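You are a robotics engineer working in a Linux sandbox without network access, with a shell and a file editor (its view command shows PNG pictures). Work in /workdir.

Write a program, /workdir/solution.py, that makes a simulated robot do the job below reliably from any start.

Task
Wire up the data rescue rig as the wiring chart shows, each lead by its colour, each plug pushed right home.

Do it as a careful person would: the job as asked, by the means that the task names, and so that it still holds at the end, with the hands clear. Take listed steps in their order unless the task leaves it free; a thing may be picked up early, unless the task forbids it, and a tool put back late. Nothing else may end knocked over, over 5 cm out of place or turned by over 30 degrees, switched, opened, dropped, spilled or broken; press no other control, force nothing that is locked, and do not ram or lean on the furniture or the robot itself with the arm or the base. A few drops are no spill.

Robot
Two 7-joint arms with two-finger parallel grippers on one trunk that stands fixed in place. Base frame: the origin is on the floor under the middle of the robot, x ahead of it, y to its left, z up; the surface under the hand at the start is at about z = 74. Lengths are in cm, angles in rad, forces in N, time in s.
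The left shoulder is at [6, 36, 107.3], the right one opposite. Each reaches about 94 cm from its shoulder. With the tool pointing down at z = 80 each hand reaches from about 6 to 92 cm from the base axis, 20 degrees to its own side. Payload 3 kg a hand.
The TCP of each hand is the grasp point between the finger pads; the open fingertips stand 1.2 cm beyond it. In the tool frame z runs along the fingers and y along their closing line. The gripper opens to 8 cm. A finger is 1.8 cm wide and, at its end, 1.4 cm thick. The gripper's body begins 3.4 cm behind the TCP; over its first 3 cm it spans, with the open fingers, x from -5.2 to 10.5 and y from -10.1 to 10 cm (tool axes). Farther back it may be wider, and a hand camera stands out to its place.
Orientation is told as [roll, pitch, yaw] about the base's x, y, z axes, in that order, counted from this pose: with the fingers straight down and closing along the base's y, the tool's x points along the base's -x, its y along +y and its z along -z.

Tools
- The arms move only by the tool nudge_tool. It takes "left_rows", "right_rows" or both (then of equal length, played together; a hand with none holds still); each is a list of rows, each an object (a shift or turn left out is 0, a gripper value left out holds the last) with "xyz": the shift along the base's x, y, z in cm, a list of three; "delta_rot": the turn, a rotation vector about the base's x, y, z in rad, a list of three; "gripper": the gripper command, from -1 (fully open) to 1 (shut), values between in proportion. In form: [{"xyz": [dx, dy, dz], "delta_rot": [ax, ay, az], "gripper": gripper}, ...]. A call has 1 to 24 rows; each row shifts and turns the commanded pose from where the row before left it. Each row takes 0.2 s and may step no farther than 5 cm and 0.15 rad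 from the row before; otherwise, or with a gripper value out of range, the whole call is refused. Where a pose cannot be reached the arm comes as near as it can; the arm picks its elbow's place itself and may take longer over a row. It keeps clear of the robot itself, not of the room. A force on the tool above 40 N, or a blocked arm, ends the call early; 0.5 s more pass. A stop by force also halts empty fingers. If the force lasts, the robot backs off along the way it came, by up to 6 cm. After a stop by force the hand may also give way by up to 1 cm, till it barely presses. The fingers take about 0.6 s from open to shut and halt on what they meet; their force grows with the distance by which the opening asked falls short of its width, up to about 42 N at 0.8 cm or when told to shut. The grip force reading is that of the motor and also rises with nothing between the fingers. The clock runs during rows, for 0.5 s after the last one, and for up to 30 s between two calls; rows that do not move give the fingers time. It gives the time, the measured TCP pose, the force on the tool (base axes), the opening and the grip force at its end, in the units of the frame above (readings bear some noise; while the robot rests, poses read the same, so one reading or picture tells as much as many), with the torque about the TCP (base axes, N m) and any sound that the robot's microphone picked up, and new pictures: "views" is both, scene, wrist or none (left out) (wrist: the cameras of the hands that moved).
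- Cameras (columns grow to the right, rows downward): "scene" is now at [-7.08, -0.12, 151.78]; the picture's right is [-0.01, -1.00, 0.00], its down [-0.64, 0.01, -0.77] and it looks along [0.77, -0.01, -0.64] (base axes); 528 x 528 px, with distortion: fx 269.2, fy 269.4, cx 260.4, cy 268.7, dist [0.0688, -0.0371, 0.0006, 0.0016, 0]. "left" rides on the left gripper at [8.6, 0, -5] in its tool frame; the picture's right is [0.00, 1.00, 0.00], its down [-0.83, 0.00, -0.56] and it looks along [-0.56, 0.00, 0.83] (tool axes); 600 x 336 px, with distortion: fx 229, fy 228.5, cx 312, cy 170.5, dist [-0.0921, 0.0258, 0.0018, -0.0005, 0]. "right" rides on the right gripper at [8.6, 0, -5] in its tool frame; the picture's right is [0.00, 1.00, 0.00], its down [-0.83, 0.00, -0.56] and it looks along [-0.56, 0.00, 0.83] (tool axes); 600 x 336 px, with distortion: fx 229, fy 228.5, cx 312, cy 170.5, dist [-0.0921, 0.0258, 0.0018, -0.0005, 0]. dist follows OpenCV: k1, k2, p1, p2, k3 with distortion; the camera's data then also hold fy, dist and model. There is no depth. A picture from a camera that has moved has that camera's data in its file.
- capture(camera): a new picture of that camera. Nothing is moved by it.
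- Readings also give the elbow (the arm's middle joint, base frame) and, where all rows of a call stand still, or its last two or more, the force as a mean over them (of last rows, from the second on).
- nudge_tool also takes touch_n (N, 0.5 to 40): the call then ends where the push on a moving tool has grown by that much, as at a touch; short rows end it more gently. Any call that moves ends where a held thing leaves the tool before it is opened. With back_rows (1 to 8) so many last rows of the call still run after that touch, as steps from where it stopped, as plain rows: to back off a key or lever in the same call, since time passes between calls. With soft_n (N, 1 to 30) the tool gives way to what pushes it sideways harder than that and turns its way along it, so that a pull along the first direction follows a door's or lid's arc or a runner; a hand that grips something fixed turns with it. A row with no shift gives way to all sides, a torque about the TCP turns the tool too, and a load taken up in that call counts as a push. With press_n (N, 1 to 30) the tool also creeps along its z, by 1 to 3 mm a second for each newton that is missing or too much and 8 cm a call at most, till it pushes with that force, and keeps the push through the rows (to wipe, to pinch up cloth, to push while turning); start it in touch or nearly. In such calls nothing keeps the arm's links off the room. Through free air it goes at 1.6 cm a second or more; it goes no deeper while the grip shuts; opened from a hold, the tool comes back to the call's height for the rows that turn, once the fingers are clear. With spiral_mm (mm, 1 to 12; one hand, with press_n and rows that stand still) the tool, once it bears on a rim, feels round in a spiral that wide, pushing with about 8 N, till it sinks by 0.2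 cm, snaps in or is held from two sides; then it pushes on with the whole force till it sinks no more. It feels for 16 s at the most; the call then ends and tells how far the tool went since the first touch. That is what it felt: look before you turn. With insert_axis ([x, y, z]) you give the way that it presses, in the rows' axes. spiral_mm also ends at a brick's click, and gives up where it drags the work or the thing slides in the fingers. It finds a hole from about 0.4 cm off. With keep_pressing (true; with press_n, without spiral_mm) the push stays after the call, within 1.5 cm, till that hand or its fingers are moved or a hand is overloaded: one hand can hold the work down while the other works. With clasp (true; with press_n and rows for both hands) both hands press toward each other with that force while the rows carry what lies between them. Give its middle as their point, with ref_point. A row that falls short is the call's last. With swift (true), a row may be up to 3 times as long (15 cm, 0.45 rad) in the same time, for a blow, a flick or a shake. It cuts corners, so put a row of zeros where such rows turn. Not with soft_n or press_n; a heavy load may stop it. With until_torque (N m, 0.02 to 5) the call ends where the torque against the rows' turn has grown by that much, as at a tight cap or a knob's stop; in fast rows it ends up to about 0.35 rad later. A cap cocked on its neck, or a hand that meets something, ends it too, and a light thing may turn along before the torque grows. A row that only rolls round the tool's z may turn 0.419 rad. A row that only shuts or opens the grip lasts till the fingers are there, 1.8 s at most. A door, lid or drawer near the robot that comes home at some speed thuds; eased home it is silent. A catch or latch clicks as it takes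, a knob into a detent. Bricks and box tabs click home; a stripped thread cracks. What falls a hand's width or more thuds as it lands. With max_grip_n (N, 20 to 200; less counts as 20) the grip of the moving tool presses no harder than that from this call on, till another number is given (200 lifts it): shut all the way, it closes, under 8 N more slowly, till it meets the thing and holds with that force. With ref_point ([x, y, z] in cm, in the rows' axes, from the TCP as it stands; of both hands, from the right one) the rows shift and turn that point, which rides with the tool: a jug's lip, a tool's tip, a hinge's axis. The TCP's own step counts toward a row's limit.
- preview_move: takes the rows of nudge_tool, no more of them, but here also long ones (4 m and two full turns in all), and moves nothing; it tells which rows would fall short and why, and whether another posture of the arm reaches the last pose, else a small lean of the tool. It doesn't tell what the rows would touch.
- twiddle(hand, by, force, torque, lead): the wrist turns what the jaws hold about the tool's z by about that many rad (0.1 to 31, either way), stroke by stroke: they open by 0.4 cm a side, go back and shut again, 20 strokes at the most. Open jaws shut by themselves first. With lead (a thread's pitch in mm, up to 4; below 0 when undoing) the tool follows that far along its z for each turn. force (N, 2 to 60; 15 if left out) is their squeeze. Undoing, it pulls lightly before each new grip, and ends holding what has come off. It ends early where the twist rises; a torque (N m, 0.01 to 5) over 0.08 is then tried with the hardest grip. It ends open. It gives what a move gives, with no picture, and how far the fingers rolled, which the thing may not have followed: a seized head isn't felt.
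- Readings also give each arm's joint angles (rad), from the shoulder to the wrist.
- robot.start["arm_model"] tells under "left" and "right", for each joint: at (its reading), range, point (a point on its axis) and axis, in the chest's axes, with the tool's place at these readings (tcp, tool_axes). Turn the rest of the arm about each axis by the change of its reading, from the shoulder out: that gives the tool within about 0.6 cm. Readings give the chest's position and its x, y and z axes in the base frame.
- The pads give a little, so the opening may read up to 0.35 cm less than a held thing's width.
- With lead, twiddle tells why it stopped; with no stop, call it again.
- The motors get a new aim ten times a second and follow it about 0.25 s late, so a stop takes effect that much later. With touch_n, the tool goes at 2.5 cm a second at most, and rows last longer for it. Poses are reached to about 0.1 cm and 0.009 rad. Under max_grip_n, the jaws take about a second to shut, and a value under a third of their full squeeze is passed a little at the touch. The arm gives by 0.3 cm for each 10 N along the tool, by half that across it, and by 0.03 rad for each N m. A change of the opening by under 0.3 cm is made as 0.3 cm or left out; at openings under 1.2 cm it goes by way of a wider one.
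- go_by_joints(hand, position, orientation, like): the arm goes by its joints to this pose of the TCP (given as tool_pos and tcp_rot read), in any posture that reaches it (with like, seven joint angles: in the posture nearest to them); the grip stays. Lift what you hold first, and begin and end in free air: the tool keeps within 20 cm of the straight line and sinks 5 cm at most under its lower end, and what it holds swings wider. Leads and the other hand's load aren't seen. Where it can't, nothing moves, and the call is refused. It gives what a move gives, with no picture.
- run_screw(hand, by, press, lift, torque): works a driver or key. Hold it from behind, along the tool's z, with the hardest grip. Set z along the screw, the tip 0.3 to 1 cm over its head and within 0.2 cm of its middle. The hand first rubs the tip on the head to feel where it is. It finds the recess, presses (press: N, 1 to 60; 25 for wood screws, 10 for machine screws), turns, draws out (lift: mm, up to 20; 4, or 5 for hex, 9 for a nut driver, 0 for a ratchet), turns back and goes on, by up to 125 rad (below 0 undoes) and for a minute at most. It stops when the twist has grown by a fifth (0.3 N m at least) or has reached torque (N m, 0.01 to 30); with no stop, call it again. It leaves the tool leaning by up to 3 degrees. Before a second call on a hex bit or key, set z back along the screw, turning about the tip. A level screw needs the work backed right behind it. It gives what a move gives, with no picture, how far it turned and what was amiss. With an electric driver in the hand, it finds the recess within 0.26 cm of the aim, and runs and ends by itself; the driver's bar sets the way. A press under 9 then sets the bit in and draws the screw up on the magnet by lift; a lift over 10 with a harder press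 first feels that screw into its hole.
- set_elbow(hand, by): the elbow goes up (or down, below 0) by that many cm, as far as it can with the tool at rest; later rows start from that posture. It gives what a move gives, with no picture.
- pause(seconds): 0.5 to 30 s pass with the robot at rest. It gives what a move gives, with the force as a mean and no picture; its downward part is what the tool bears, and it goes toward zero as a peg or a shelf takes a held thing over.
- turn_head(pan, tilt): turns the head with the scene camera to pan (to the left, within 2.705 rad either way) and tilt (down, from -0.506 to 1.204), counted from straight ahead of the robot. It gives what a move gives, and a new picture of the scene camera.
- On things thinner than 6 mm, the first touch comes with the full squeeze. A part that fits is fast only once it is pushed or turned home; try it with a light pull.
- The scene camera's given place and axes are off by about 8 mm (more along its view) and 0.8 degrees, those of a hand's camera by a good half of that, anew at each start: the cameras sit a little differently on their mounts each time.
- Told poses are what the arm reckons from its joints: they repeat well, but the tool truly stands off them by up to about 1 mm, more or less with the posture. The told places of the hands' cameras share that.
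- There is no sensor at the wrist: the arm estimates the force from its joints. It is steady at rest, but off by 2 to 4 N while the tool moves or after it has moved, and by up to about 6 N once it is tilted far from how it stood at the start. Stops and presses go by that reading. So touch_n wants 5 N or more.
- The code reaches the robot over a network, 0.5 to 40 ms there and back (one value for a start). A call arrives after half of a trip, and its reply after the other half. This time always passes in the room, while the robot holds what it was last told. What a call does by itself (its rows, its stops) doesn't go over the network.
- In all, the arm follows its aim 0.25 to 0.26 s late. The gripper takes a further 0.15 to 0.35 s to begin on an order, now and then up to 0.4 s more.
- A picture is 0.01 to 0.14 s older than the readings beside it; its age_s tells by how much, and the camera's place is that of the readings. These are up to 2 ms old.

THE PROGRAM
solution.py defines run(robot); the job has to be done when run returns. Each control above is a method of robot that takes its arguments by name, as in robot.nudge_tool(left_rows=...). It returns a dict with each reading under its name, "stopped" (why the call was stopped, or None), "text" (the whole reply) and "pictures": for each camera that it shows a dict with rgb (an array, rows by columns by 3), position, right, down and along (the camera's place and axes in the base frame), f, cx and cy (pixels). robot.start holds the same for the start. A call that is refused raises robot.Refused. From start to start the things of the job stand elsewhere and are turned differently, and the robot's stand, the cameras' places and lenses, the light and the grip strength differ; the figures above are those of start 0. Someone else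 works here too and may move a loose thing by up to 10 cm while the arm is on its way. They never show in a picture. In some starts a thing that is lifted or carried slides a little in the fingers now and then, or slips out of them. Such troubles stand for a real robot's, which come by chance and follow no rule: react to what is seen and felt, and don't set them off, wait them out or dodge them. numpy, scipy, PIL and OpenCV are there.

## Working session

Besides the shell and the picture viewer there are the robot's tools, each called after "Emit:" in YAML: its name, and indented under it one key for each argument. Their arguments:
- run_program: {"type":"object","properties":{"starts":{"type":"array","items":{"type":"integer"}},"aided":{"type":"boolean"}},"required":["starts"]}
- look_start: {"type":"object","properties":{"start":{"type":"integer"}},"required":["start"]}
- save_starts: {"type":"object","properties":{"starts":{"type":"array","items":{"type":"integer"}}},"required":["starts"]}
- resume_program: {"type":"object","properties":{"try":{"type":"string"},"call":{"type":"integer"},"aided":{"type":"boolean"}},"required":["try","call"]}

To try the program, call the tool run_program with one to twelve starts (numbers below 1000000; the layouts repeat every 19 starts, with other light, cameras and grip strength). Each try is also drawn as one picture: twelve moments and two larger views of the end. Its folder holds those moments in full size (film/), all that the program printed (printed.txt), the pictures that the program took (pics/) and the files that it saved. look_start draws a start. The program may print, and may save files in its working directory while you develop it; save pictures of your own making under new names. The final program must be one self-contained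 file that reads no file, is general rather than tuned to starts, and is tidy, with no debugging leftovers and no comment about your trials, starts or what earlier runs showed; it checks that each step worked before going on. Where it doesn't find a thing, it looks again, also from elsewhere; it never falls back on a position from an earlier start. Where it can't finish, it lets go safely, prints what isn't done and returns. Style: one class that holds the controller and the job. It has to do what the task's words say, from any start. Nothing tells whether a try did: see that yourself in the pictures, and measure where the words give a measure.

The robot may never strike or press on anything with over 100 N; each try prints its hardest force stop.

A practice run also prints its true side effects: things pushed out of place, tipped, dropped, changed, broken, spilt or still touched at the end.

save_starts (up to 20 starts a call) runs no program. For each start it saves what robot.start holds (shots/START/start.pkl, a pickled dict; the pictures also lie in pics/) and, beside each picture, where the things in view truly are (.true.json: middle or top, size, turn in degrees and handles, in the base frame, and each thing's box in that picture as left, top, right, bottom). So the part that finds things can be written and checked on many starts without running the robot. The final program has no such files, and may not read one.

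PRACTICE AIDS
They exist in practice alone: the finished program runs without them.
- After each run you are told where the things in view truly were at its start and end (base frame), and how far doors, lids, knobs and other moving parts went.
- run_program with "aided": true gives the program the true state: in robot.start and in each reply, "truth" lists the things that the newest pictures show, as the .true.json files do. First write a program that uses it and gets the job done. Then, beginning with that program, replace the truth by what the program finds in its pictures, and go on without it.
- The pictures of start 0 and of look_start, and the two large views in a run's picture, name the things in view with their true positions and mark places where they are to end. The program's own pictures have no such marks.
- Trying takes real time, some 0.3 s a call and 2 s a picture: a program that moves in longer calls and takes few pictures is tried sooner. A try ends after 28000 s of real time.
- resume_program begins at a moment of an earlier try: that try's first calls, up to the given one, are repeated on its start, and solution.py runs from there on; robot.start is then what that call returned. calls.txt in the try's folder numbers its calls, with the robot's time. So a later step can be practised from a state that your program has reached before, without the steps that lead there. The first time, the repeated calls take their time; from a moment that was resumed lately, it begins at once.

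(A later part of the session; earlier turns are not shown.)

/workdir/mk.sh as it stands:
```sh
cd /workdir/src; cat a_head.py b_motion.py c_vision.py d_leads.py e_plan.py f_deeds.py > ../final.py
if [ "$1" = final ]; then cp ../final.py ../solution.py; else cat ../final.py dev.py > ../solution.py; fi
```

Emit:
run_program:
  starts: [1113,1114,1115,1116,1117,1118,1119,1120,1121,1122,1123,1124]

```text
start 1113: the program ran to its end; ended at 731 s after 482 calls; force stops 0; side effects: none; picture: runs/086_start1113/film.png
truly, at the start (base frame, cm): red lead middle [48.4, -1.6, 74.3]; red plug middle [47.8, 20.4, 74.6], turned 2.0 degrees; red plug middle [48.9, -23.6, 74.6], turned -178.0 degrees; yellow lead middle [52.2, 8.0, 74.3]; yellow plug middle [52.3, 33.6, 74.6], turned 0.0 degrees; yellow plug middle [52.3, -17.5, 74.6], turned -180.0 degrees; blue lead middle [61.1, -3.6, 74.2]; blue plug middle [63.4, 18.3, 74.5], turned -6.0 degrees; blue plug middle [58.9, -25.5, 74.5], turned 174.0 degrees; green lead middle [64.2, -15.3, 74.3]; green plug middle [63.2, 6.9, 74.6], turned 2.0 degrees; green plug middle [65.2, -37.5, 74.6], turned -178.0 degrees; cleaning pen middle [64.9, 49.7, 80.3], turned -90.0 degrees; screen cleaner middle [58.3, 49.7, 79.6], turned -90.0 degrees; swab tube middle [61.6, 56.3, 79.7], turned -90.0 degrees; soft brush middle [55.0, 56.3, 79.9], turned -90.0 degrees
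truly, at the end (base frame, cm): red lead middle [56.2, 21.4, 75.5]; red plug middle [67.2, 30.3, 77.2], turned -90.0 degrees; red plug middle [67.2, 12.7, 77.2], turned -90.0 degrees; yellow lead middle [55.3, 8.8, 75.5]; yellow plug middle [67.2, 22.7, 77.2], turned -90.0 degrees; yellow plug middle [67.2, -2.8, 77.2], turned -90.0 degrees; blue lead middle [56.3, -2.3, 75.6]; blue plug middle [67.2, 6.3, 77.2], turned -90.0 degrees; blue plug middle [67.2, -7.6, 77.2], turned -90.0 degrees; green lead middle [56.7, -24.7, 75.6]; green plug middle [67.4, -17.2, 77.2], turned -90.0 degrees; green plug middle [67.4, -26.1, 77.2], turned -90.0 degrees; soft brush middle [55.0, 56.3, 79.9], turned -90.0 degrees; screen cleaner middle [58.3, 49.7, 79.6], turned -90.0 degrees; swab tube middle [61.6, 56.3, 79.7], turned -90.0 degrees; cleaning pen middle [64.9, 49.7, 80.3], turned -90.0 degrees
All eight plugs are home.

start 1114: the program ran to its end; ended at 711 s after 477 calls; force stops 0; side effects: none; picture: runs/086_start1114/film.png
truly, at the start (base frame, cm): red lead middle [53.7, 27.1, 74.4]; red plug middle [56.2, 48.9, 74.6], turned -2.0 degrees; red plug middle [47.2, 6.4, 74.6], turned 156.0 degrees; yellow lead middle [54.4, 20.0, 74.3]; yellow plug middle [48.9, 44.9, 74.6], turned 13.0 degrees; yellow plug middle [59.7, -5.0, 74.6], turned -176.0 degrees; blue lead middle [57.0, 10.4, 74.4]; blue plug middle [56.9, 32.0, 74.5], turned 12.0 degrees; blue plug middle [54.4, -11.3, 74.5], turned 176.0 degrees; green lead middle [55.2, 4.6, 74.4]; green plug middle [59.6, 25.9, 74.6], turned -3.0 degrees; green plug middle [50.4, -16.3, 74.6], turned -177.0 degrees; wiring chart middle [85.1, -0.6, 87.3], turned -88.0 degrees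; screen cleaner middle [53.3, 59.7, 79.6], turned -90.0 degrees; cleaning pen middle [59.9, 59.7, 80.3], turned -90.0 degrees; lithium cell middle [61.7, -44.7, 75.3], turned 90.0 degrees
truly, at the end (base frame, cm): red lead middle [51.6, 32.4, 75.5]; red plug middle [62.2, 40.3, 77.2], turned -90.0 degrees; red plug middle [62.2, 22.7, 77.2], turned -90.0 degrees; yellow lead middle [51.0, 20.7, 75.4]; yellow plug middle [62.2, 32.7, 77.2], turned -90.0 degrees; yellow plug middle [62.2, 7.2, 77.2], turned -90.0 degrees; blue lead middle [51.0, 8.9, 75.6]; blue plug middle [62.2, 16.3, 77.2], turned -90.0 degrees; blue plug middle [62.2, 2.4, 77.2], turned -90.0 degrees; green lead middle [50.8, -11.5, 75.6]; green plug middle [62.4, -7.2, 77.2], turned -90.0 degrees; green plug middle [62.4, -16.1, 77.2], turned -90.0 degrees; soft brush middle [50.0, 66.3, 79.9], turned -90.0 degrees; screen cleaner middle [53.3, 59.7, 79.6], turned -90.0 degrees; swab tube middle [56.6, 66.3, 79.7], turned -90.0 degrees; cleaning pen middle [59.9, 59.7, 80.3], turned -90.0 degrees
All eight plugs are home.

start 1115: the program ran to its end; ended at 737 s after 495 calls; force stops 0; side effects: none; picture: runs/086_start1115/film.png
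truly, at the start (base frame, cm): red lead middle [56.2, -1.8, 74.3]; red plug middle [61.2, 19.6, 74.6], turned -12.0 degrees; red plug middle [51.8, -23.4, 74.6], turned 168.0 degrees; yellow lead middle [65.3, 2.9, 74.3]; yellow plug middle [66.3, 28.4, 74.6], turned -2.0 degrees; yellow plug middle [64.5, -22.6, 74.6], turned 178.0 degrees; blue lead middle [55.8, -24.3, 74.2]; blue plug middle [57.5, -2.3, 74.5], turned -6.0 degrees; blue plug middle [54.6, -46.2, 74.5], turned 177.0 degrees; green lead middle [61.6, -13.3, 74.3]; green plug middle [61.0, 8.9, 74.6], turned 2.0 degrees; green plug middle [62.2, -35.5, 74.6], turned -178.0 degrees; cleaning pen middle [64.9, 39.7, 80.3], turned -90.0 degrees; screen cleaner middle [58.3, 39.7, 79.6], turned -90.0 degrees; wiring chart middle [91.8, -11.1, 87.3], turned -96.0 degrees; air blower middle [68.2, 46.3, 80.5], turned -90.0 degrees
truly, at the end (base frame, cm): red lead middle [56.2, 11.8, 75.5]; red plug middle [67.2, 20.3, 77.2], turned -90.0 degrees; red plug middle [67.2, 2.7, 77.2], turned -90.0 degrees; yellow lead middle [56.4, -2.6, 75.3]; yellow plug middle [67.2, 12.7, 77.2], turned -90.0 degrees; yellow plug middle [67.2, -12.8, 77.2], turned -90.0 degrees; blue lead middle [56.1, -11.5, 75.6]; blue plug middle [67.2, -3.7, 77.2], turned -90.0 degrees; blue plug middle [67.2, -17.6, 77.2], turned -90.0 degrees; green lead middle [55.8, -32.5, 75.5]; green plug middle [67.4, -27.1, 77.2], turned -90.0 degrees; green plug middle [67.4, -36.1, 77.2], turned -90.0 degrees; soft brush middle [55.0, 46.3, 79.9], turned -90.0 degrees; swab tube middle [61.6, 46.3, 79.7], turned -90.0 degrees; screen cleaner middle [58.3, 39.7, 79.6], turned -90.0 degrees; lithium cell middle [61.5, -64.7, 75.3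], turned -90.0 degrees
Setback: the right hand did not get down to its place
Setback: the right hand did not get down to its place
All eight plugs are home.

start 1116: the program ran to its end; ended at 703 s after 477 calls; force stops 0; side effects: none; picture: runs/086_start1116/film.png
truly, at the start (base frame, cm): red lead middle [48.2, 15.4, 74.3]; red plug middle [46.1, 37.4, 74.6], turned 6.0 degrees; red plug middle [50.5, -6.5, 74.6], turned -171.0 degrees; yellow lead middle [51.0, -4.2, 74.3]; yellow plug middle [50.6, 21.3, 74.6], turned 0.0 degrees; yellow plug middle [51.0, -29.7, 74.6], turned -179.0 degrees; blue lead middle [55.4, -2.3, 74.2]; blue plug middle [56.6, 19.7, 74.5], turned -3.0 degrees; blue plug middle [54.3, -24.3, 74.5], turned 177.0 degrees; green lead middle [59.5, -14.0, 74.3]; green plug middle [58.3, 8.2, 74.6], turned 3.0 degrees; green plug middle [60.8, -36.2, 74.6], turned -177.0 degrees; cleaning pen middle [59.9, 49.7, 80.3], turned -90.0 degrees; screen cleaner middle [53.3, 49.7, 79.6], turned -90.0 degrees; lithium cell middle [56.5, -54.7, 75.3], turned -90.0 degrees; lithium cell middle [61.7, -54.7, 75.3], turned 90.0 degrees
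truly, at the end (base frame, cm): red lead middle [51.2, 21.7, 75.5]; red plug middle [62.2, 30.3, 77.2], turned -90.0 degrees; red plug middle [62.2, 12.7, 77.2], turned -90.0 degrees; yellow lead middle [50.9, 8.0, 75.5]; yellow plug middle [62.2, 22.7, 77.2], turned -83.0 degrees; yellow plug middle [62.2, -2.8, 77.2], turned -90.0 degrees; blue lead middle [51.2, -2.1, 75.5]; blue plug middle [62.2, 6.3, 77.2], turned -90.0 degrees; blue plug middle [62.2, -7.6, 77.2], turned -90.0 degrees; green lead middle [51.8, -24.9, 75.8]; green plug middle [62.4, -17.2, 77.2], turned -90.0 degrees; green plug middle [62.4, -26.1, 77.2], turned -90.0 degrees; soft brush middle [50.0, 56.3, 79.9], turned -90.0 degrees; screen cleaner middle [53.3, 49.7, 79.6], turned -90.0 degrees; swab tube middle [56.6, 56.3, 79.7], turned -90.0 degrees; cleaning pen middle [59.9, 49.7, 80.3], turned -90.0 degrees
All eight plugs are home.

start 1117: the program ran to its end; ended at 826 s after 547 calls; force stops 1, the hardest at 40 N; side effects: none; picture: runs/086_start1117/film.png
truly, at the start (base frame, cm): red lead middle [45.2, 12.2, 74.3]; red plug middle [44.8, 34.2, 74.6], turned 1.0 degrees; red plug middle [45.6, -9.8, 74.6], turned -179.0 degrees; yellow lead middle [55.5, -7.1, 74.5]; yellow plug middle [49.4, 16.6, 74.6], turned -3.0 degrees; yellow plug middle [59.0, -31.1, 74.6], turned 168.0 degrees; blue lead middle [55.4, 0.5, 74.2]; blue plug middle [56.6, 22.5, 74.5], turned -3.0 degrees; blue plug middle [54.6, -21.4, 74.5], turned -179.0 degrees; green lead middle [61.0, -21.2, 74.3]; green plug middle [57.4, 0.7, 74.6], turned 6.0 degrees; green plug middle [65.6, -42.9, 74.6], turned -167.0 degrees; cleaning pen middle [59.9, 49.7, 80.3],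 turned -90.0 degrees; screen cleaner middle [53.3, 49.7, 79.6], turned -90.0 degrees; wiring chart middle [86.8, -4.7, 87.3], turned -86.0 degrees; lithium cell middle [56.5, -54.7, 75.3], turned -90.0 degrees
truly, at the end (base frame, cm): red lead middle [51.2, 21.6, 75.6]; red plug middle [62.2, 30.3, 77.2], turned -90.0 degrees; red plug middle [62.2, 12.7, 77.2], turned -90.0 degrees; yellow lead middle [50.3, 9.5, 75.3]; yellow plug middle [62.2, 22.7, 77.2], turned -90.0 degrees; yellow plug middle [62.2, -2.8, 77.2], turned -90.0 degrees; blue lead middle [51.1, -1.8, 75.5]; blue plug middle [62.2, 6.3, 77.2], turned -90.0 degrees; blue plug middle [62.2, -7.6, 77.2], turned -90.0 degrees; green lead middle [50.9, -21.0, 75.5]; green plug middle [62.4, -17.2, 77.2], turned -90.0 degrees; green plug middle [62.4, -26.1, 77.2], turned -90.0 degrees; soft brush middle [50.0, 56.3, 79.9], turned -90.0 degrees; screen cleaner middle [53.3, 49.7, 79.6], turned -90.0 degrees; swab tube middle [56.6, 56.3, 79.7], turned -90.0 degrees; cleaning pen middle [59.9, 49.7, 80.3], turned -90.0 degrees
All eight plugs are home.

start 1118: the program ran to its end; ended at 680 s after 462 calls; force stops 0; side effects: none; picture: runs/086_start1118/film.png
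truly, at the start (base frame, cm): red lead middle [48.3, 25.8, 74.3]; red plug middle [45.8, 47.7, 74.6], turned 7.0 degrees; red plug middle [50.8, 4.0, 74.6], turned -172.0 degrees; yellow lead middle [51.9, 17.0, 74.3]; yellow plug middle [56.2, 42.1, 74.6], turned -10.0 degrees; yellow plug middle [47.6, -8.2, 74.6], turned 170.0 degrees; blue lead middle [60.0, 9.5, 74.2]; blue plug middle [60.1, 31.5, 74.5], turned 0.0 degrees; blue plug middle [60.0, -12.5, 74.5], turned 180.0 degrees; green lead middle [56.7, 0.5, 74.3]; green plug middle [62.2, 22.0, 74.7], turned -15.0 degrees; green plug middle [52.6, -21.3, 74.6], turned 170.0 degrees; screen cleaner middle [53.3, 59.7, 79.6], turned -90.0 degrees; cleaning pen middle [59.9, 59.7, 80.3], turned -90.0 degrees; lithium cell middle [56.5, -44.7, 75.3], turned -90.0 degrees; lithium cell middle [61.7, -44.7, 75.3], turned 90.0 degrees
truly, at the end (base frame, cm): red lead middle [51.3, 33.2, 75.9]; red plug middle [62.2, 40.3, 77.2], turned -90.0 degrees; red plug middle [62.2, 22.7, 77.2], turned 172.0 degrees; yellow lead middle [50.8, 19.5, 75.4]; yellow plug middle [62.2, 32.7, 77.2], turned -101.0 degrees; yellow plug middle [62.2, 7.2, 77.2], turned -90.0 degrees; blue lead middle [52.6, 6.1, 75.6]; blue plug middle [62.2, 16.3, 77.2], turned -90.0 degrees; blue plug middle [62.2, 2.4, 77.2], turned -90.0 degrees; green lead middle [50.9, -12.8, 75.5]; green plug middle [62.4, -7.2, 77.2], turned -90.0 degrees; green plug middle [62.4, -16.1, 77.2], turned -90.0 degrees; soft brush middle [50.0, 66.3, 79.9], turned -90.0 degrees; screen cleaner middle [53.3, 59.7, 79.6], turned -90.0 degrees; swab tube middle [56.6, 66.3, 79.7], turned -90.0 degrees; cleaning pen middle [59.9, 59.7, 80.3], turned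 -90.0 degrees
All eight plugs are home.

start 1119: the program ran to its end; ended at 637 s after 440 calls; force stops 0; side effects: none; picture: runs/086_start1119/film.png
truly, at the start (base frame, cm): red lead middle [46.0, 13.0, 74.3]; red plug middle [46.4, 35.0, 74.6], turned -1.0 degrees; red plug middle [45.6, -9.0, 74.6], turned 179.0 degrees; yellow lead middle [55.7, 15.3, 74.3]; yellow plug middle [61.2, 40.2, 74.6], turned -12.0 degrees; yellow plug middle [50.3, -9.7, 74.6], turned 168.0 degrees; blue lead middle [49.9, -2.0, 74.2]; blue plug middle [54.3, 19.6, 74.5], turned -11.0 degrees; blue plug middle [45.6, -23.5, 74.5], turned 169.0 degrees; green lead middle [60.8, -5.6, 74.3]; green plug middle [61.1, 16.6, 74.6], turned -1.0 degrees; green plug middle [60.4, -27.8, 74.6], turned 179.0 degrees; cleaning pen middle [59.9, 49.7, 80.3], turned -90.0 degrees; screen cleaner middle [53.3, 49.7, 79.6], turned -90.0 degrees; swab tube middle [56.6, 56.3, 79.7], turned -90.0 degrees; soft brush middle [50.0, 56.3, 79.9], turned -90.0 degrees
truly, at the end (base frame, cm): red lead middle [51.2, 22.1, 75.5]; red plug middle [62.2, 30.3, 77.2], turned -90.0 degrees; red plug middle [62.2, 12.7, 77.2], turned -90.0 degrees; yellow lead middle [54.7, 13.9, 75.6]; yellow plug middle [62.2, 22.7, 77.2], turned -90.0 degrees; yellow plug middle [62.2, -2.8, 77.2], turned -31.0 degrees; blue lead middle [51.1, -1.4, 75.5]; blue plug middle [62.2, 6.3, 77.2], turned -90.0 degrees; blue plug middle [62.2, -7.6, 77.2], turned -90.0 degrees; green lead middle [51.2, -23.8, 75.5]; green plug middle [62.4, -17.1, 77.2], turned -90.0 degrees; green plug middle [62.4, -26.1, 77.2], turned -90.0 degrees; soft brush middle [50.0, 56.3, 79.9], turned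 -90.0 degrees; screen cleaner middle [53.3, 49.7, 79.6], turned -90.0 degrees; swab tube middle [56.6, 56.3, 79.7], turned -90.0 degrees; cleaning pen middle [59.9, 49.7, 80.3], turned -90.0 degrees
All eight plugs are home.

start 1120: the program ran to its end; ended at 868 s after 559 calls; force stops 0; side effects: none; picture: runs/086_start1120/film.png
truly, at the start (base frame, cm): red lead middle [54.3, 17.2, 74.3]; red plug middle [55.7, 38.3, 74.6], turned 8.0 degrees; red plug middle [42.7, 1.0, 74.6], turned 118.0 degrees; yellow lead middle [60.8, 8.6, 74.3]; yellow plug middle [61.0, 34.1, 74.6], turned 1.0 degrees; yellow plug middle [62.0, -16.8, 74.6], turned -172.0 degrees; blue lead middle [49.2, 4.2, 74.2]; blue plug middle [54.9, 25.5, 74.5], turned -15.0 degrees; blue plug middle [43.7, -17.1, 74.5], turned 165.0 degrees; green lead middle [58.5, -5.8, 74.3]; green plug middle [54.3, 16.0, 74.7], turned 11.0 degrees; green plug middle [61.0, -27.8, 74.6], turned -179.0 degrees; cleaning pen middle [59.9, 54.7, 80.3], turned -90.0 degrees; screen cleaner middle [53.3, 54.7, 79.6], turned -90.0 degrees; soft brush middle [50.0, 61.3, 79.9], turned -90.0 degrees; swab tube middle [56.6, 61.3, 79.7], turned -90.0 degrees
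truly, at the end (base frame, cm): red lead middle [51.8, 29.0, 75.6]; red plug middle [62.2, 35.3, 77.2], turned -90.0 degrees; red plug middle [62.2, 17.7, 77.2], turned -90.0 degrees; yellow lead middle [50.9, 17.0, 75.2]; yellow plug middle [62.2, 27.7, 77.2], turned -90.0 degrees; yellow plug middle [62.2, 2.2, 77.2], turned -90.0 degrees; blue lead middle [51.5, 5.3, 75.5]; blue plug middle [62.2, 11.3, 77.2], turned -90.0 degrees; blue plug middle [62.2, -2.6, 77.2], turned -90.0 degrees; green lead middle [51.3, -19.0, 75.5]; green plug middle [62.4, -12.2, 77.2], turned -90.0 degrees; green plug middle [62.4, -21.1, 77.2], turned -90.0 degrees; soft brush middle [50.0, 61.3, 79.9], turned -90.0 degrees; screen cleaner middle [53.3, 54.7, 79.6], turned -90.0 degrees; swab tube middle [56.6, 61.3, 79.7], turned -90.0 degrees; cleaning pen middle [59.9, 54.7, 80.3], turned -90.0 degrees
All eight plugs are home.

start 1121: the program ran to its end; ended at 678 s after 465 calls; force stops 0; side effects: none; picture: runs/086_start1121/film.png
truly, at the start (base frame, cm): red lead middle [58.3, 14.7, 74.3]; red plug middle [57.6, 36.7, 74.6], turned 2.0 degrees; red plug middle [59.1, -7.3, 74.6], turned -178.0 degrees; yellow lead middle [47.4, 7.7, 74.3]; yellow plug middle [46.6, 33.2, 74.6], turned 2.0 degrees; yellow plug middle [48.3, -17.8, 74.6], turned -178.0 degrees; blue lead middle [53.2, -3.2, 74.2]; blue plug middle [53.5, 18.8, 74.5], turned -1.0 degrees; blue plug middle [53.0, -25.2, 74.5], turned 179.0 degrees; green lead middle [55.4, -16.5, 74.3]; green plug middle [55.1, 5.7, 74.6], turned 1.0 degrees; green plug middle [55.8, -38.7, 74.6], turned -179.0 degrees; cleaning pen middle [59.9, 49.7, 80.3], turned -90.0 degrees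; screen cleaner middle [53.3, 49.7, 79.6], turned -90.0 degrees; wiring chart middle [87.6, -3.7, 87.3], turned -94.0 degrees; lithium cell middle [56.5, -54.7, 75.3], turned -90.0 degrees
truly, at the end (base frame, cm): red lead middle [51.7, 23.8, 75.8]; red plug middle [62.2, 30.3, 77.2], turned -90.0 degrees; red plug middle [62.2, 12.7, 77.2], turned 79.0 degrees; yellow lead middle [50.2, 10.0, 75.5]; yellow plug middle [62.2, 22.7, 77.2], turned -90.0 degrees; yellow plug middle [62.2, -2.8, 77.2], turned -90.0 degrees; blue lead middle [51.5, 1.2, 75.5]; blue plug middle [62.2, 6.3, 77.2], turned -90.0 degrees; blue plug middle [62.2, -7.6, 77.2], turned -90.0 degrees; green lead middle [50.9, -22.9, 75.6]; green plug middle [62.4, -17.2, 77.2], turned -90.0 degrees; green plug middle [62.4, -26.1, 77.2], turned -90.0 degrees; soft brush middle [50.0, 56.3, 79.9], turned -90.0 degrees; screen cleaner middle [53.3, 49.7, 79.6], turned -90.0 degrees; swab tube middle [56.6, 56.3, 79.7], turned -90.0 degrees; cleaning pen middle [59.9, 49.7, 80.3], turned -90.0 degrees
All eight plugs are home.

start 1122: the program ran to its end; ended at 721 s after 495 calls; force stops 0; side effects: none; picture: runs/086_start1122/film.png
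truly, at the start (base frame, cm): red lead middle [58.9, 4.9, 74.3]; red plug middle [59.6, 26.3, 74.6], turned -11.0 degrees; red plug middle [59.7, -16.6, 74.6], turned 171.0 degrees; yellow lead middle [53.4, 10.0, 74.3]; yellow plug middle [56.4, 35.3, 74.6], turned -7.0 degrees; yellow plug middle [50.5, -15.4, 74.6], turned 173.0 degrees; blue lead middle [65.4, 5.6, 74.2]; blue plug middle [65.4, 27.6, 74.5], turned 0.0 degrees; blue plug middle [65.4, -16.4, 74.5], turned 180.0 degrees; green lead middle [55.2, -7.1, 74.4]; green plug middle [61.4, 13.2, 74.7], turned -38.0 degrees; green plug middle [54.8, -29.0, 74.6], turned 172.0 degrees; cleaning pen middle [64.9, 49.7, 80.3], turned -90.0 degrees; screen cleaner middle [58.3, 49.7, 79.6], turned -90.0 degrees; soft brush middle [55.0, 56.3, 79.9], turned -90.0 degrees; swab tube middle [61.6, 56.3, 79.7], turned -90.0 degrees
truly, at the end (base frame, cm): red lead middle [56.6, 20.1, 75.3]; red plug middle [67.2, 30.3, 77.1], turned -90.0 degrees; red plug middle [67.2, 12.7, 77.2], turned -90.0 degrees; yellow lead middle [56.0, 6.8, 75.5]; yellow plug middle [67.2, 22.7, 77.2], turned -90.0 degrees; yellow plug middle [67.2, -2.8, 77.2], turned -90.0 degrees; blue lead middle [59.0, 5.0, 75.9]; blue plug middle [67.2, 6.3, 77.2], turned -90.0 degrees; blue plug middle [67.2, -7.6, 77.2], turned -90.0 degrees; green lead middle [56.8, -19.2, 75.5]; green plug middle [67.4, -17.2, 77.2], turned -90.0 degrees; green plug middle [67.4, -26.1, 77.2], turned -90.0 degrees; soft brush middle [55.0, 56.3, 79.9], turned -90.0 degrees; screen cleaner middle [58.3, 49.7, 79.6], turned -90.0 degrees; swab tube middle [61.6, 56.3, 79.7], turned -90.0 degrees; cleaning pen middle [64.9, 49.7, 80.3], turned -90.0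 degrees
All eight plugs are home.

start 1123: the program ran to its end; ended at 700 s after 473 calls; force stops 0; side effects: none; picture: runs/086_start1123/film.png
truly, at the start (base frame, cm): red lead middle [49.1, 25.5, 74.3]; red plug middle [52.3, 47.3, 74.6], turned -9.0 degrees; red plug middle [45.8, 3.7, 74.6], turned 171.0 degrees; yellow lead middle [51.0, 7.3, 74.3]; yellow plug middle [52.7, 32.7, 74.6], turned -4.0 degrees; yellow plug middle [49.5, -18.2, 74.6], turned 176.0 degrees; blue lead middle [58.0, 8.0, 74.2]; blue plug middle [57.7, 30.0, 74.5], turned 1.0 degrees; blue plug middle [58.4, -14.0, 74.5], turned -179.0 degrees; green lead middle [55.0, -4.8, 74.3]; green plug middle [56.3, 17.4, 74.6], turned -3.0 degrees; green plug middle [53.8, -26.9, 74.6], turned 177.0 degrees; wiring chart middle [86.9, 4.6, 87.3], turned -95.0 degrees; screen cleaner middle [53.3, 59.7, 79.6], turned -90.0 degrees; cleaning pen middle [59.9, 59.7, 80.3], turned -90.0 degrees
truly, at the end (base frame, cm): red lead middle [51.2, 31.6, 75.5]; red plug middle [62.2, 40.3, 77.2], turned -90.0 degrees; red plug middle [62.2, 22.7, 77.2], turned -90.0 degrees; yellow lead middle [50.3, 19.0, 75.2]; yellow plug middle [62.2, 32.7, 77.2], turned -90.0 degrees; yellow plug middle [62.2, 7.2, 77.2], turned -90.0 degrees; blue lead middle [52.0, 7.8, 75.5]; blue plug middle [62.2, 16.3, 77.2], turned -90.0 degrees; blue plug middle [62.2, 2.4, 77.2], turned -90.0 degrees; green lead middle [51.0, -13.2, 75.5]; green plug middle [62.4, -7.2, 77.2], turned -90.0 degrees; green plug middle [62.4, -16.1, 77.2], turned -90.0 degrees; soft brush middle [50.0, 66.3, 79.9], turned -90.0 degrees; screen cleaner middle [53.3, 59.7, 79.6], turned -90.0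 degrees; swab tube middle [56.6, 66.3, 79.7], turned -90.0 degrees; cleaning pen middle [59.9, 59.7, 80.3], turned -90.0 degrees
All eight plugs are home.

start 1124: the program ran to its end; ended at 738 s after 494 calls; force stops 0; side effects: none; picture: runs/086_start1124/film.png
truly, at the start (base frame, cm): red lead middle [57.0, 13.9, 74.7]; red plug middle [56.9, 35.4, 74.6], turned -7.0 degrees; red plug middle [51.2, -5.5, 74.8], turned 140.0 degrees; yellow lead middle [46.4, -6.5, 74.3]; yellow plug middle [47.2, 19.0, 74.6], turned -2.0 degrees; yellow plug middle [45.7, -32.0, 74.6], turned 178.0 degrees; blue lead middle [50.9, 4.2, 74.2]; blue plug middle [52.5, 25.1, 74.5], turned -27.0 degrees; blue plug middle [52.8, -17.6, 74.5], turned 177.0 degrees; green lead middle [58.4, -4.0, 74.3]; green plug middle [58.3, 18.2, 74.6], turned 0.0 degrees; green plug middle [58.5, -26.2, 74.6], turned -180.0 degrees; cleaning pen middle [59.9, 49.7, 80.3], turned -90.0 degrees; screen cleaner middle [53.3, 49.7, 79.6], turned -90.0 degrees; lithium cell middle [56.5, -54.7, 75.3], turned -90.0 degrees; soft brush middle [50.0, 56.3, 79.9], turned -90.0 degrees
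truly, at the end (base frame, cm): red lead middle [51.8, 23.7, 75.6]; red plug middle [62.2, 30.3, 77.2], turned -90.0 degrees; red plug middle [62.2, 12.7, 77.2], turned -90.0 degrees; yellow lead middle [50.9, 8.1, 75.3]; yellow plug middle [62.2, 22.7, 77.2], turned -90.0 degrees; yellow plug middle [62.2, -2.8, 77.2], turned -90.0 degrees; blue lead middle [51.7, 2.2, 75.7]; blue plug middle [62.2, 6.3, 77.2], turned -90.0 degrees; blue plug middle [62.2, -7.6, 77.2], turned -90.0 degrees; green lead middle [51.0, -23.4, 75.5]; green plug middle [62.4, -17.2, 77.2], turned -90.0 degrees; green plug middle [62.4, -26.1, 77.2], turned -90.0 degrees; soft brush middle [50.0, 56.3, 79.9], turned -90.0 degrees; screen cleaner middle [53.3, 49.7, 79.6], turned -90.0 degrees; swab tube middle [56.6, 56.3, 79.7], turned -90.0 degrees; cleaning pen middle [59.9, 49.7, 80.3], turned -90.0 degrees
Setback: the right hand did not get down to its place
All eight plugs are home.
```

```bash
cd /workdir && ls runs/086_start1117 && grep -n -i "stop\|force" runs/086_start1117/calls.txt | head; cat runs/086_start1117/printed.txt
```

```text
calls.txt
film
film.png
pics
printed.txt
solution.py
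All eight plugs are home.
```

View /workdir/runs/086_start1117/film.png

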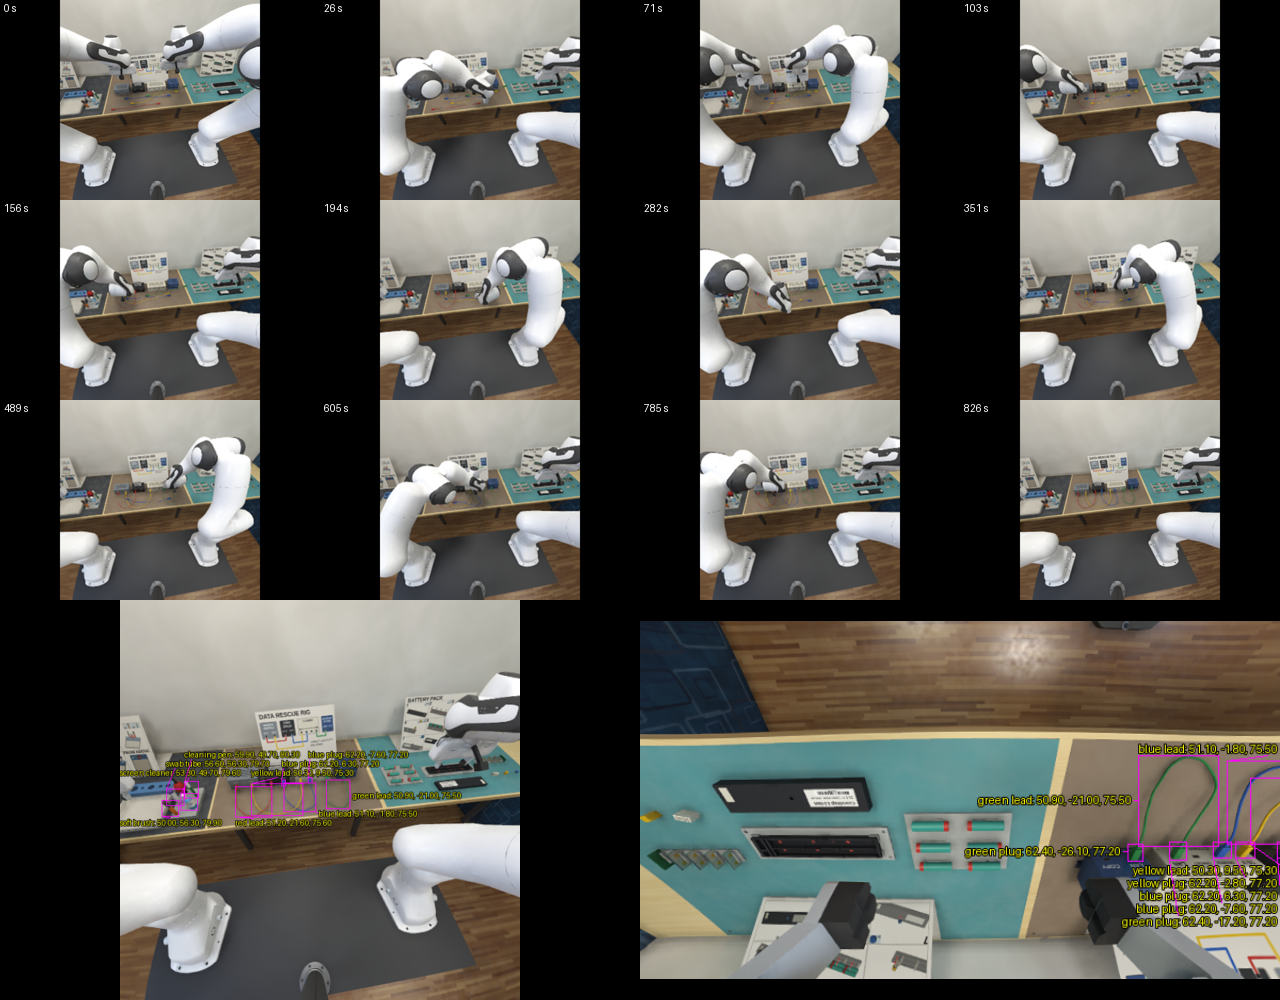

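```bash
cd /workdir && python - <<'E'
L=[l.split() for l in open('runs/086_start1117/calls.txt')]
prev=0;out=[]
for n,t,_,name,*r in L:
    t=float(t)
    if 440<t<700: out.append(f'{n}:{"C" if name=="capture" else "%.1f"%(t-prev)}')
    prev=t
print(' '.join(out))
E
```

```text
287:1.6 288:1.6 289:2.1 290:C 291:1.2 292:4.5 293:3.3 294:C 295:C 296:1.9 297:C 298:C 299:3.2 300:3.1 301:C 302:1.6 303:1.1 304:2.6 305:0.9 306:C 307:12.4 308:C 309:1.3 310:1.1 311:1.0 312:0.9 313:0.9 314:0.9 315:1.0 316:0.9 317:0.9 318:0.9 319:0.9 320:1.0 321:0.9 322:0.9 323:0.9 324:1.6 325:1.5 326:2.1 327:C 328:2.5 329:C 330:C 331:1.8 332:C 333:C 334:4.6 335:1.9 336:1.3 337:2.5 338:2.3 339:1.3 340:1.5 341:1.9 342:C 343:2.5 344:C 345:C 346:1.9 347:C 348:C 349:5.4 350:3.2 351:1.3 352:2.5 353:1.0 354:5.8 355:1.1 356:2.7 357:1.5 358:2.3 359:C 360:3.1 361:C 362:C 363:1.7 364:C 365:C 366:3.9 367:3.7 368:C 369:1.7 370:1.1 371:2.5 372:1.2 373:C 374:2.0 375:13.8 376:5.3 377:0.9 378:3.1 379:C 380:1.3 381:1.3 382:0.9 383:1.0 384:0.9 385:0.9 386:0.9 387:1.0 388:0.9 389:0.9 390:0.9 391:0.9 392:1.0 393:1.5 394:1.5 395:2.2 396:C 397:2.4 398:C 399:C 400:1.9 401:C 402:C 403:3.8 404:3.3 405:1.3 406:2.5 407:1.2 408:3.7 409:1.0 410:2.0 411:1.5 412:1.9 413:C 414:3.2 415:C 416:C 417:1.9 418:C 419:C 420:4.3 421:3.3 422:C 423:2.5 424:1.2 425:2.5 426:1.1 427:C 428:9.1 429:C 430:1.3 431:1.3 432:0.9 433:1.0 434:0.9 435:0.9 436:0.9 437:1.0 438:0.9 439:0.9 440:0.9 441:0.9 442:1.0 443:1.5 444:1.5 445:2.0 446:C 447:3.1 448:C 449:C 450:1.7 451:C 452:C 453:4.8
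```

```bash
cd /workdir && python - <<'E'
L=[l.split() for l in open('runs/086_start1117/calls.txt')]
prev=0;out=[]
for n,t,_,name,*r in L:
    t=float(t)
    if t<440 or t>700: out.append(f'{n}:{"C" if name=="capture" else "%.1f"%(t-prev)}')
    prev=t
print(' '.join(out))
E
```

```text
1:0.7 2:1.3 3:C 4:C 5:2.6 6:C 7:C 8:2.0 9:C 10:C 11:2.0 12:C 13:C 14:2.1 15:C 16:C 17:0.9 18:3.8 19:C 20:C 21:1.9 22:C 23:C 24:4.5 25:3.8 26:C 27:1.9 28:1.1 29:2.6 30:1.1 31:C 32:15.5 33:C 34:1.4 35:1.1 36:1.0 37:0.9 38:0.9 39:1.0 40:0.9 41:0.9 42:0.9 43:1.0 44:0.9 45:0.9 46:0.9 47:2.0 48:1.5 49:1.9 50:C 51:2.5 52:C 53:C 54:1.8 55:C 56:C 57:4.9 58:3.1 59:C 60:1.6 61:1.3 62:2.5 63:1.2 64:C 65:11.9 66:C 67:1.3 68:1.2 69:0.9 70:0.9 71:0.9 72:0.9 73:1.0 74:0.9 75:0.9 76:0.9 77:1.0 78:0.9 79:1.5 80:1.5 81:2.0 82:C 83:3.1 84:C 85:C 86:1.7 87:C 88:C 89:5.5 90:3.7 91:C 92:1.5 93:1.1 94:2.6 95:1.1 96:C 97:1.5 98:1.7 99:1.5 100:1.9 101:C 102:1.3 103:1.1 104:2.5 105:1.2 106:9.0 107:C 108:1.3 109:1.3 110:1.0 111:0.9 112:0.9 113:0.9 114:1.0 115:0.9 116:0.9 117:0.9 118:1.0 119:0.9 120:0.9 121:2.0 122:1.5 123:1.9 124:C 125:3.2 126:C 127:C 128:1.8 129:C 130:C 131:4.5 132:2.7 133:1.3 134:2.5 135:3.2 136:1.3 137:1.6 138:1.9 139:C 140:2.5 141:C 142:C 143:1.9 144:C 145:C 146:4.9 147:3.7 148:1.3 149:2.6 150:0.8 151:8.1 152:1.1 153:3.0 154:1.6 155:1.7 156:C 157:3.4 158:C 159:C 160:1.8 161:C 162:C 163:5.6 164:1.9 165:1.3 166:2.5 167:3.0 168:1.3 169:1.5 170:2.1 171:C 172:2.5 173:C 174:C 175:1.9 176:C 177:C 178:6.0 179:3.6 180:1.3 181:2.5 182:1.1 183:6.7 184:1.1 185:2.6 186:1.6 187:2.1 188:C 189:3.7 190:C 191:C 192:1.9 193:C 194:C 195:4.1 196:1.9 197:1.4 198:2.5 199:3.8 200:1.3 201:1.5 202:2.1 203:C 204:2.5 205:C 206:C 207:1.7 208:C 209:C 210:5.3 211:3.9 212:C 213:1.5 214:1.1 215:2.5 216:1.2 217:C 218:1.9 219:11.5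 220:C 221:1.4 222:1.1 223:0.9 224:0.9 225:1.0 226:0.9 227:0.9 228:0.9 229:1.0 230:0.9 231:0.9 232:0.9 233:1.0 234:0.9 235:0.9 236:1.8 237:1.5 238:2.1 239:C 240:3.1 241:C 242:C 243:2.5 244:C 245:C 246:3.7 247:3.1 248:C 249:1.6 250:1.1 251:2.5 252:1.1 253:C 254:10.0 255:C 256:1.3 257:1.4 258:0.9 259:0.9 260:0.9 261:1.0 262:0.9 263:0.9 264:0.9 265:1.0 266:0.9 267:0.9 268:0.9 269:1.0 270:1.3 271:1.5 272:2.2 273:C 274:2.5 275:C 276:C 277:1.8 278:C 279:C 280:3.6 281:2.3 282:1.3 283:2.6 284:0.9 285:8.0 286:1.2 454:1.9 455:1.2 456:2.5 457:1.1 458:1.0 459:0.9 460:0.9 461:0.9 462:1.8 463:1.5 464:1.5 465:2.0 466:1.2 467:2.5 468:1.6 469:0.9 470:0.9 471:0.9 472:1.0 473:1.3 474:1.5 475:0.7 476:1.6 477:1.1 478:2.5 479:1.2 480:0.9 481:0.9 482:0.9 483:1.0 484:1.5 485:1.5 486:0.8 487:1.3 488:1.1 489:2.5 490:1.1 491:1.0 492:0.9 493:0.9 494:0.9 495:1.4 496:1.5 497:4.1 498:3.5 499:1.1 500:2.6 501:1.1 502:0.9 503:0.9 504:0.9 505:1.0 506:1.5 507:1.5 508:1.5 509:1.3 510:1.2 511:2.5 512:1.1 513:0.9 514:1.0 515:0.9 516:0.9 517:2.0 518:1.5 519:0.7 520:1.5 521:1.2 522:2.5 523:1.1 524:0.9 525:1.0 526:0.9 527:0.9 528:1.8 529:1.5 530:0.7 531:1.4 532:1.1 533:2.5 534:1.1 535:0.9 536:1.0 537:0.9 538:0.9 539:1.8 540:1.5 541:2.5 542:C 543:C 544:1.9 545:C 546:C 547:4.8
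```

```bash
cd /workdir && bash mk.sh
```

```text
(no output)
```

Emit:
run_program:
  starts: [1117]

```text
start 1117: the program ran to its end; ended at 783 s after 517 calls; force stops 0; side effects: none; picture: runs/087_start1117/film.png
truly, at the start (base frame, cm): red lead middle [45.2, 12.2, 74.3]; red plug middle [44.8, 34.2, 74.6], turned 1.0 degrees; red plug middle [45.6, -9.8, 74.6], turned -179.0 degrees; yellow lead middle [55.5, -7.1, 74.5]; yellow plug middle [49.4, 16.6, 74.6], turned -3.0 degrees; yellow plug middle [59.0, -31.1, 74.6], turned 168.0 degrees; blue lead middle [55.4, 0.5, 74.2]; blue plug middle [56.6, 22.5, 74.5], turned -3.0 degrees; blue plug middle [54.6, -21.4, 74.5], turned -179.0 degrees; green lead middle [61.0, -21.2, 74.3]; green plug middle [57.4, 0.7, 74.6], turned 6.0 degrees; green plug middle [65.6, -42.9, 74.6], turned -167.0 degrees; cleaning pen middle [59.9, 49.7, 80.3], turned -90.0 degrees; screen cleaner middle [53.3, 49.7, 79.6], turned -90.0 degrees; wiring chart middle [86.8, -4.7, 87.3], turned -86.0 degrees; lithium cell middle [56.5, -54.7, 75.3], turned -90.0 degrees
truly, at the end (base frame, cm): red lead middle [51.2, 21.4, 75.6]; red plug middle [62.2, 30.3, 77.2], turned -90.0 degrees; red plug middle [62.2, 12.7, 77.2], turned -90.0 degrees; yellow lead middle [50.5, 9.2, 75.4]; yellow plug middle [62.2, 22.7, 77.2], turned -90.0 degrees; yellow plug middle [62.2, -2.8, 77.2], turned -90.0 degrees; blue lead middle [51.1, -1.7, 75.5]; blue plug middle [62.2, 6.3, 77.2], turned -90.0 degrees; blue plug middle [62.2, -7.6, 77.2], turned -90.0 degrees; green lead middle [52.0, -25.1, 75.7]; green plug middle [62.4, -17.2, 77.2], turned -90.0 degrees; green plug middle [62.4, -26.1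, 77.2], turned -90.0 degrees; soft brush middle [50.0, 56.3, 79.9], turned -90.0 degrees; screen cleaner middle [53.3, 49.7, 79.6], turned -90.0 degrees; swab tube middle [56.6, 56.3, 79.7], turned -90.0 degrees; cleaning pen middle [59.9, 49.7, 80.3], turned -90.0 degrees
All eight plugs are home.
 0:g-r. 1:g-r. 2:g-yR. 3:r-y 4:c-y 5:c-y 6:g-y. 7:d-b. 8:c-b 9:g-b. 10:r-g 11:c-g 12:d-g. 13:g-gT1.31. p0.02 p0.02 p-0.06 p0.03 p0.06 p0.05 p0.05 p0.02
```

```bash
cd /workdir && cat > solution.py <<'E'
def run(robot):
    s = robot.start
    print(s['time'], s.get('stopped'), s['left_tool_pos'], s['right_tool_pos'], s['left_wrist_force'], s['right_wrist_force'], s['left_grip_width'], s['right_grip_width'])
E
```

```text
(no output)
```

Emit:
resume_program:
  try: "086_start1117"
  call: 287

```text
start 1117: the program ran to its end; ended at 441 s after 0 calls; force stops 1, the hardest at 40 N; side effects: dr green lead is still touched; picture: runs/088_start1117/film.png
truly, at the start (base frame, cm): red lead middle [45.2, 12.2, 74.3]; red plug middle [44.8, 34.2, 74.6], turned 1.0 degrees; red plug middle [45.6, -9.8, 74.6], turned -179.0 degrees; yellow lead middle [55.5, -7.1, 74.5]; yellow plug middle [49.4, 16.6, 74.6], turned -3.0 degrees; yellow plug middle [59.0, -31.1, 74.6], turned 168.0 degrees; blue lead middle [55.4, 0.5, 74.2]; blue plug middle [56.6, 22.5, 74.5], turned -3.0 degrees; blue plug middle [54.6, -21.4, 74.5], turned -179.0 degrees; green lead middle [61.0, -21.2, 74.3]; green plug middle [57.4, 0.7, 74.6], turned 6.0 degrees; green plug middle [65.6, -42.9, 74.6], turned -167.0 degrees; cleaning pen middle [59.9, 49.7, 80.3], turned -90.0 degrees; screen cleaner middle [53.3, 49.7, 79.6], turned -90.0 degrees; wiring chart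 middle [86.8, -4.7, 87.3], turned -86.0 degrees; lithium cell middle [56.5, -54.7, 75.3], turned -90.0 degrees
truly, at the end (base frame, cm): red lead middle [51.2, 21.7, 75.6]; red plug middle [62.2, 30.3, 77.2], turned -90.0 degrees; red plug middle [62.2, 12.7, 77.2], turned -90.0 degrees; yellow lead middle [50.2, 10.1, 75.2]; yellow plug middle [62.2, 22.7, 77.2], turned -90.0 degrees; yellow plug middle [62.2, -2.8, 77.2], turned -90.0 degrees; blue lead middle [50.0, 0.8, 74.2]; blue plug middle [55.5, 21.7, 74.5], turned -28.0 degrees; blue plug middle [50.5, -20.9, 74.5], turned -170.0 degrees; green lead middle [49.5, -24.7, 75.4]; green plug middle [62.4, -17.2, 77.1], turned -90.0 degrees; green plug middle [52.7, -42.7, 74.9], turned -165.0 degrees; lithium cell middle [56.5, -54.7, 75.3], turned -90.0 degrees; lithium cell middle [61.7, -54.7, 75.3], turned 90.0 degrees; lithium cell middle [66.9, -54.7, 75.3], turned -90.0 degrees; soft brush middle [50.0, 56.3, 79.9], turned -90.0 degrees
440.8 None [36.99, 56.99, 104.01] [50.17, -34.77, 77.35] [0.1, -1.8, 2.0] [-0.2, 0.9, 0.2] 7.98 1.82
```

Emit:
resume_program:
  try: "086_start1117"
  call: 202

```text
start 1117: the program ran to its end; ended at 314 s after 0 calls; force stops 1, the hardest at 40 N; side effects: none; picture: runs/089_start1117/film.png
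truly, at the start (base frame, cm): red lead middle [45.2, 12.2, 74.3]; red plug middle [44.8, 34.2, 74.6], turned 1.0 degrees; red plug middle [45.6, -9.8, 74.6], turned -179.0 degrees; yellow lead middle [55.5, -7.1, 74.5]; yellow plug middle [49.4, 16.6, 74.6], turned -3.0 degrees; yellow plug middle [59.0, -31.1, 74.6], turned 168.0 degrees; blue lead middle [55.4, 0.5, 74.2]; blue plug middle [56.6, 22.5, 74.5], turned -3.0 degrees; blue plug middle [54.6, -21.4, 74.5], turned -179.0 degrees; green lead middle [61.0, -21.2, 74.3]; green plug middle [57.4, 0.7, 74.6], turned 6.0 degrees; green plug middle [65.6, -42.9, 74.6], turned -167.0 degrees; cleaning pen middle [59.9, 49.7, 80.3], turned -90.0 degrees; screen cleaner middle [53.3, 49.7, 79.6], turned -90.0 degrees; wiring chart middle [86.8, -4.7, 87.3], turned -86.0 degrees; lithium cell middle [56.5, -54.7, 75.3], turned -90.0 degrees
truly, at the end (base frame, cm): red lead middle [51.2, 21.7, 75.6]; red plug middle [62.2, 30.3, 77.2], turned -90.0 degrees; red plug middle [62.2, 12.7, 77.2], turned -90.0 degrees; yellow lead middle [47.0, 9.6, 74.7]; yellow plug middle [62.2, 22.7, 77.2], turned -90.0 degrees; yellow plug middle [49.5, -12.6, 74.6], turned -155.0 degrees; blue lead middle [49.8, 0.8, 74.2]; blue plug middle [55.5, 21.7, 74.5], turned -28.0 degrees; blue plug middle [47.8, -21.1, 74.5], turned 176.0 degrees; green lead middle [57.3, -20.1, 74.3]; green plug middle [50.1, 0.5, 74.6], turned 3.0 degrees; green plug middle [65.1, -40.8, 74.6], turned -166.0 degrees; soft brush middle [50.0, 56.3, 79.9], turned -90.0 degrees; screen cleaner middle [53.3, 49.7, 79.6], turned -90.0 degrees; swab tube middle [56.6, 56.3, 79.7], turned -90.0 degrees; cleaning pen middle [59.9, 49.7, 80.3], turned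 -90.0 degrees
313.8 None [36.99, 57.02, 104.0] [51.63, -3.21, 89.94] [2.5, -1.2, -3.0] [-0.5, 0.0, -3.3] 8.0 8.0
```

Emit:
resume_program:
  try: "086_start1117"
  call: 135

```text
start 1117: the program ran to its end; ended at 194 s after 0 calls; force stops 0; side effects: dr yellow lead is still touched; picture: runs/090_start1117/film.png
truly, at the start (base frame, cm): red lead middle [45.2, 12.2, 74.3]; red plug middle [44.8, 34.2, 74.6], turned 1.0 degrees; red plug middle [45.6, -9.8, 74.6], turned -179.0 degrees; yellow lead middle [55.5, -7.1, 74.5]; yellow plug middle [49.4, 16.6, 74.6], turned -3.0 degrees; yellow plug middle [59.0, -31.1, 74.6], turned 168.0 degrees; blue lead middle [55.4, 0.5, 74.2]; blue plug middle [56.6, 22.5, 74.5], turned -3.0 degrees; blue plug middle [54.6, -21.4, 74.5], turned -179.0 degrees; green lead middle [61.0, -21.2, 74.3]; green plug middle [57.4, 0.7, 74.6], turned 6.0 degrees; green plug middle [65.6, -42.9, 74.6], turned -167.0 degrees; cleaning pen middle [59.9, 49.7, 80.3], turned -90.0 degrees; screen cleaner middle [53.3, 49.7, 79.6], turned -90.0 degrees; wiring chart middle [86.8, -4.7, 87.3], turned -86.0 degrees; lithium cell middle [56.5, -54.7, 75.3], turned -90.0 degrees
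truly, at the end (base frame, cm): red lead middle [51.2, 21.6, 75.5]; red plug middle [62.2, 30.3, 77.2], turned -90.0 degrees; red plug middle [62.2, 12.7, 77.2], turned -90.0 degrees; yellow lead middle [52.3, 3.5, 74.7]; yellow plug middle [62.2, 22.7, 77.2], turned -90.0 degrees; yellow plug middle [50.3, -21.6, 74.6], turned -175.0 degrees; blue lead middle [53.9, 0.4, 74.2]; blue plug middle [56.6, 22.2, 74.5], turned -2.0 degrees; blue plug middle [48.5, -20.9, 74.5], turned 163.0 degrees; green lead middle [61.0, -21.2, 74.3]; green plug middle [57.4, 0.7, 74.6], turned 6.0 degrees; green plug middle [65.6, -42.9, 74.6], turned -167.0 degrees; soft brush middle [50.0, 56.3, 79.9], turned -90.0 degrees; screen cleaner middle [53.3, 49.7, 79.6], turned -90.0 degrees; swab tube middle [56.6, 56.3, 79.7], turned -90.0 degrees; cleaning pen middle [59.9, 49.7, 80.3], turned -90.0 degrees
193.6 None [36.98, 56.92, 104.0] [51.09, -16.67, 75.42] [1.2, -0.9, -0.9] [1.9, 0.9, 0.4] 8.0 0.0
```

Emit:
resume_program:
  try: "086_start1117"
  call: 168

```text
start 1117: the program ran to its end; ended at 253 s after 0 calls; force stops 1, the hardest at 40 N; side effects: none; picture: runs/091_start1117/film.png
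truly, at the start (base frame, cm): red lead middle [45.2, 12.2, 74.3]; red plug middle [44.8, 34.2, 74.6], turned 1.0 degrees; red plug middle [45.6, -9.8, 74.6], turned -179.0 degrees; yellow lead middle [55.5, -7.1, 74.5]; yellow plug middle [49.4, 16.6, 74.6], turned -3.0 degrees; yellow plug middle [59.0, -31.1, 74.6], turned 168.0 degrees; blue lead middle [55.4, 0.5, 74.2]; blue plug middle [56.6, 22.5, 74.5], turned -3.0 degrees; blue plug middle [54.6, -21.4, 74.5], turned -179.0 degrees; green lead middle [61.0, -21.2, 74.3]; green plug middle [57.4, 0.7, 74.6], turned 6.0 degrees; green plug middle [65.6, -42.9, 74.6], turned -167.0 degrees; cleaning pen middle [59.9, 49.7, 80.3], turned -90.0 degrees; screen cleaner middle [53.3, 49.7, 79.6], turned -90.0 degrees; wiring chart middle [86.8, -4.7, 87.3], turned -86.0 degrees; lithium cell middle [56.5, -54.7, 75.3], turned -90.0 degrees
truly, at the end (base frame, cm): red lead middle [51.2, 21.7, 75.5]; red plug middle [62.2, 30.3, 77.2], turned -90.0 degrees; red plug middle [62.2, 12.7, 77.2], turned -90.0 degrees; yellow lead middle [51.5, 3.8, 74.9]; yellow plug middle [62.2, 22.7, 77.2], turned -90.0 degrees; yellow plug middle [50.4, -21.3, 74.6], turned -180.0 degrees; blue lead middle [51.5, 0.5, 74.2]; blue plug middle [55.5, 21.0, 74.5], turned -32.0 degrees; blue plug middle [48.5, -20.9, 74.5], turned 161.0 degrees; green lead middle [61.0, -21.2, 74.3]; green plug middle [57.4, 0.7, 74.6], turned 6.0 degrees; green plug middle [65.6, -42.9, 74.6], turned -167.0 degrees; lithium cell middle [56.5, -54.7, 75.3], turned -90.0 degrees; lithium cell middle [56.5, -64.3, 75.3], turned 90.0 degrees; wiring chart middle [86.8, -4.7, 87.3], turned -86.0 degrees; lithium cell middle [61.7, -54.7, 75.3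], turned 90.0 degrees
252.7 None [51.73, 10.35, 78.41] [37.07, -57.02, 103.95] [0.5, -1.9, -1.6] [0.7, 0.8, -1.2] 0.0 7.98
```

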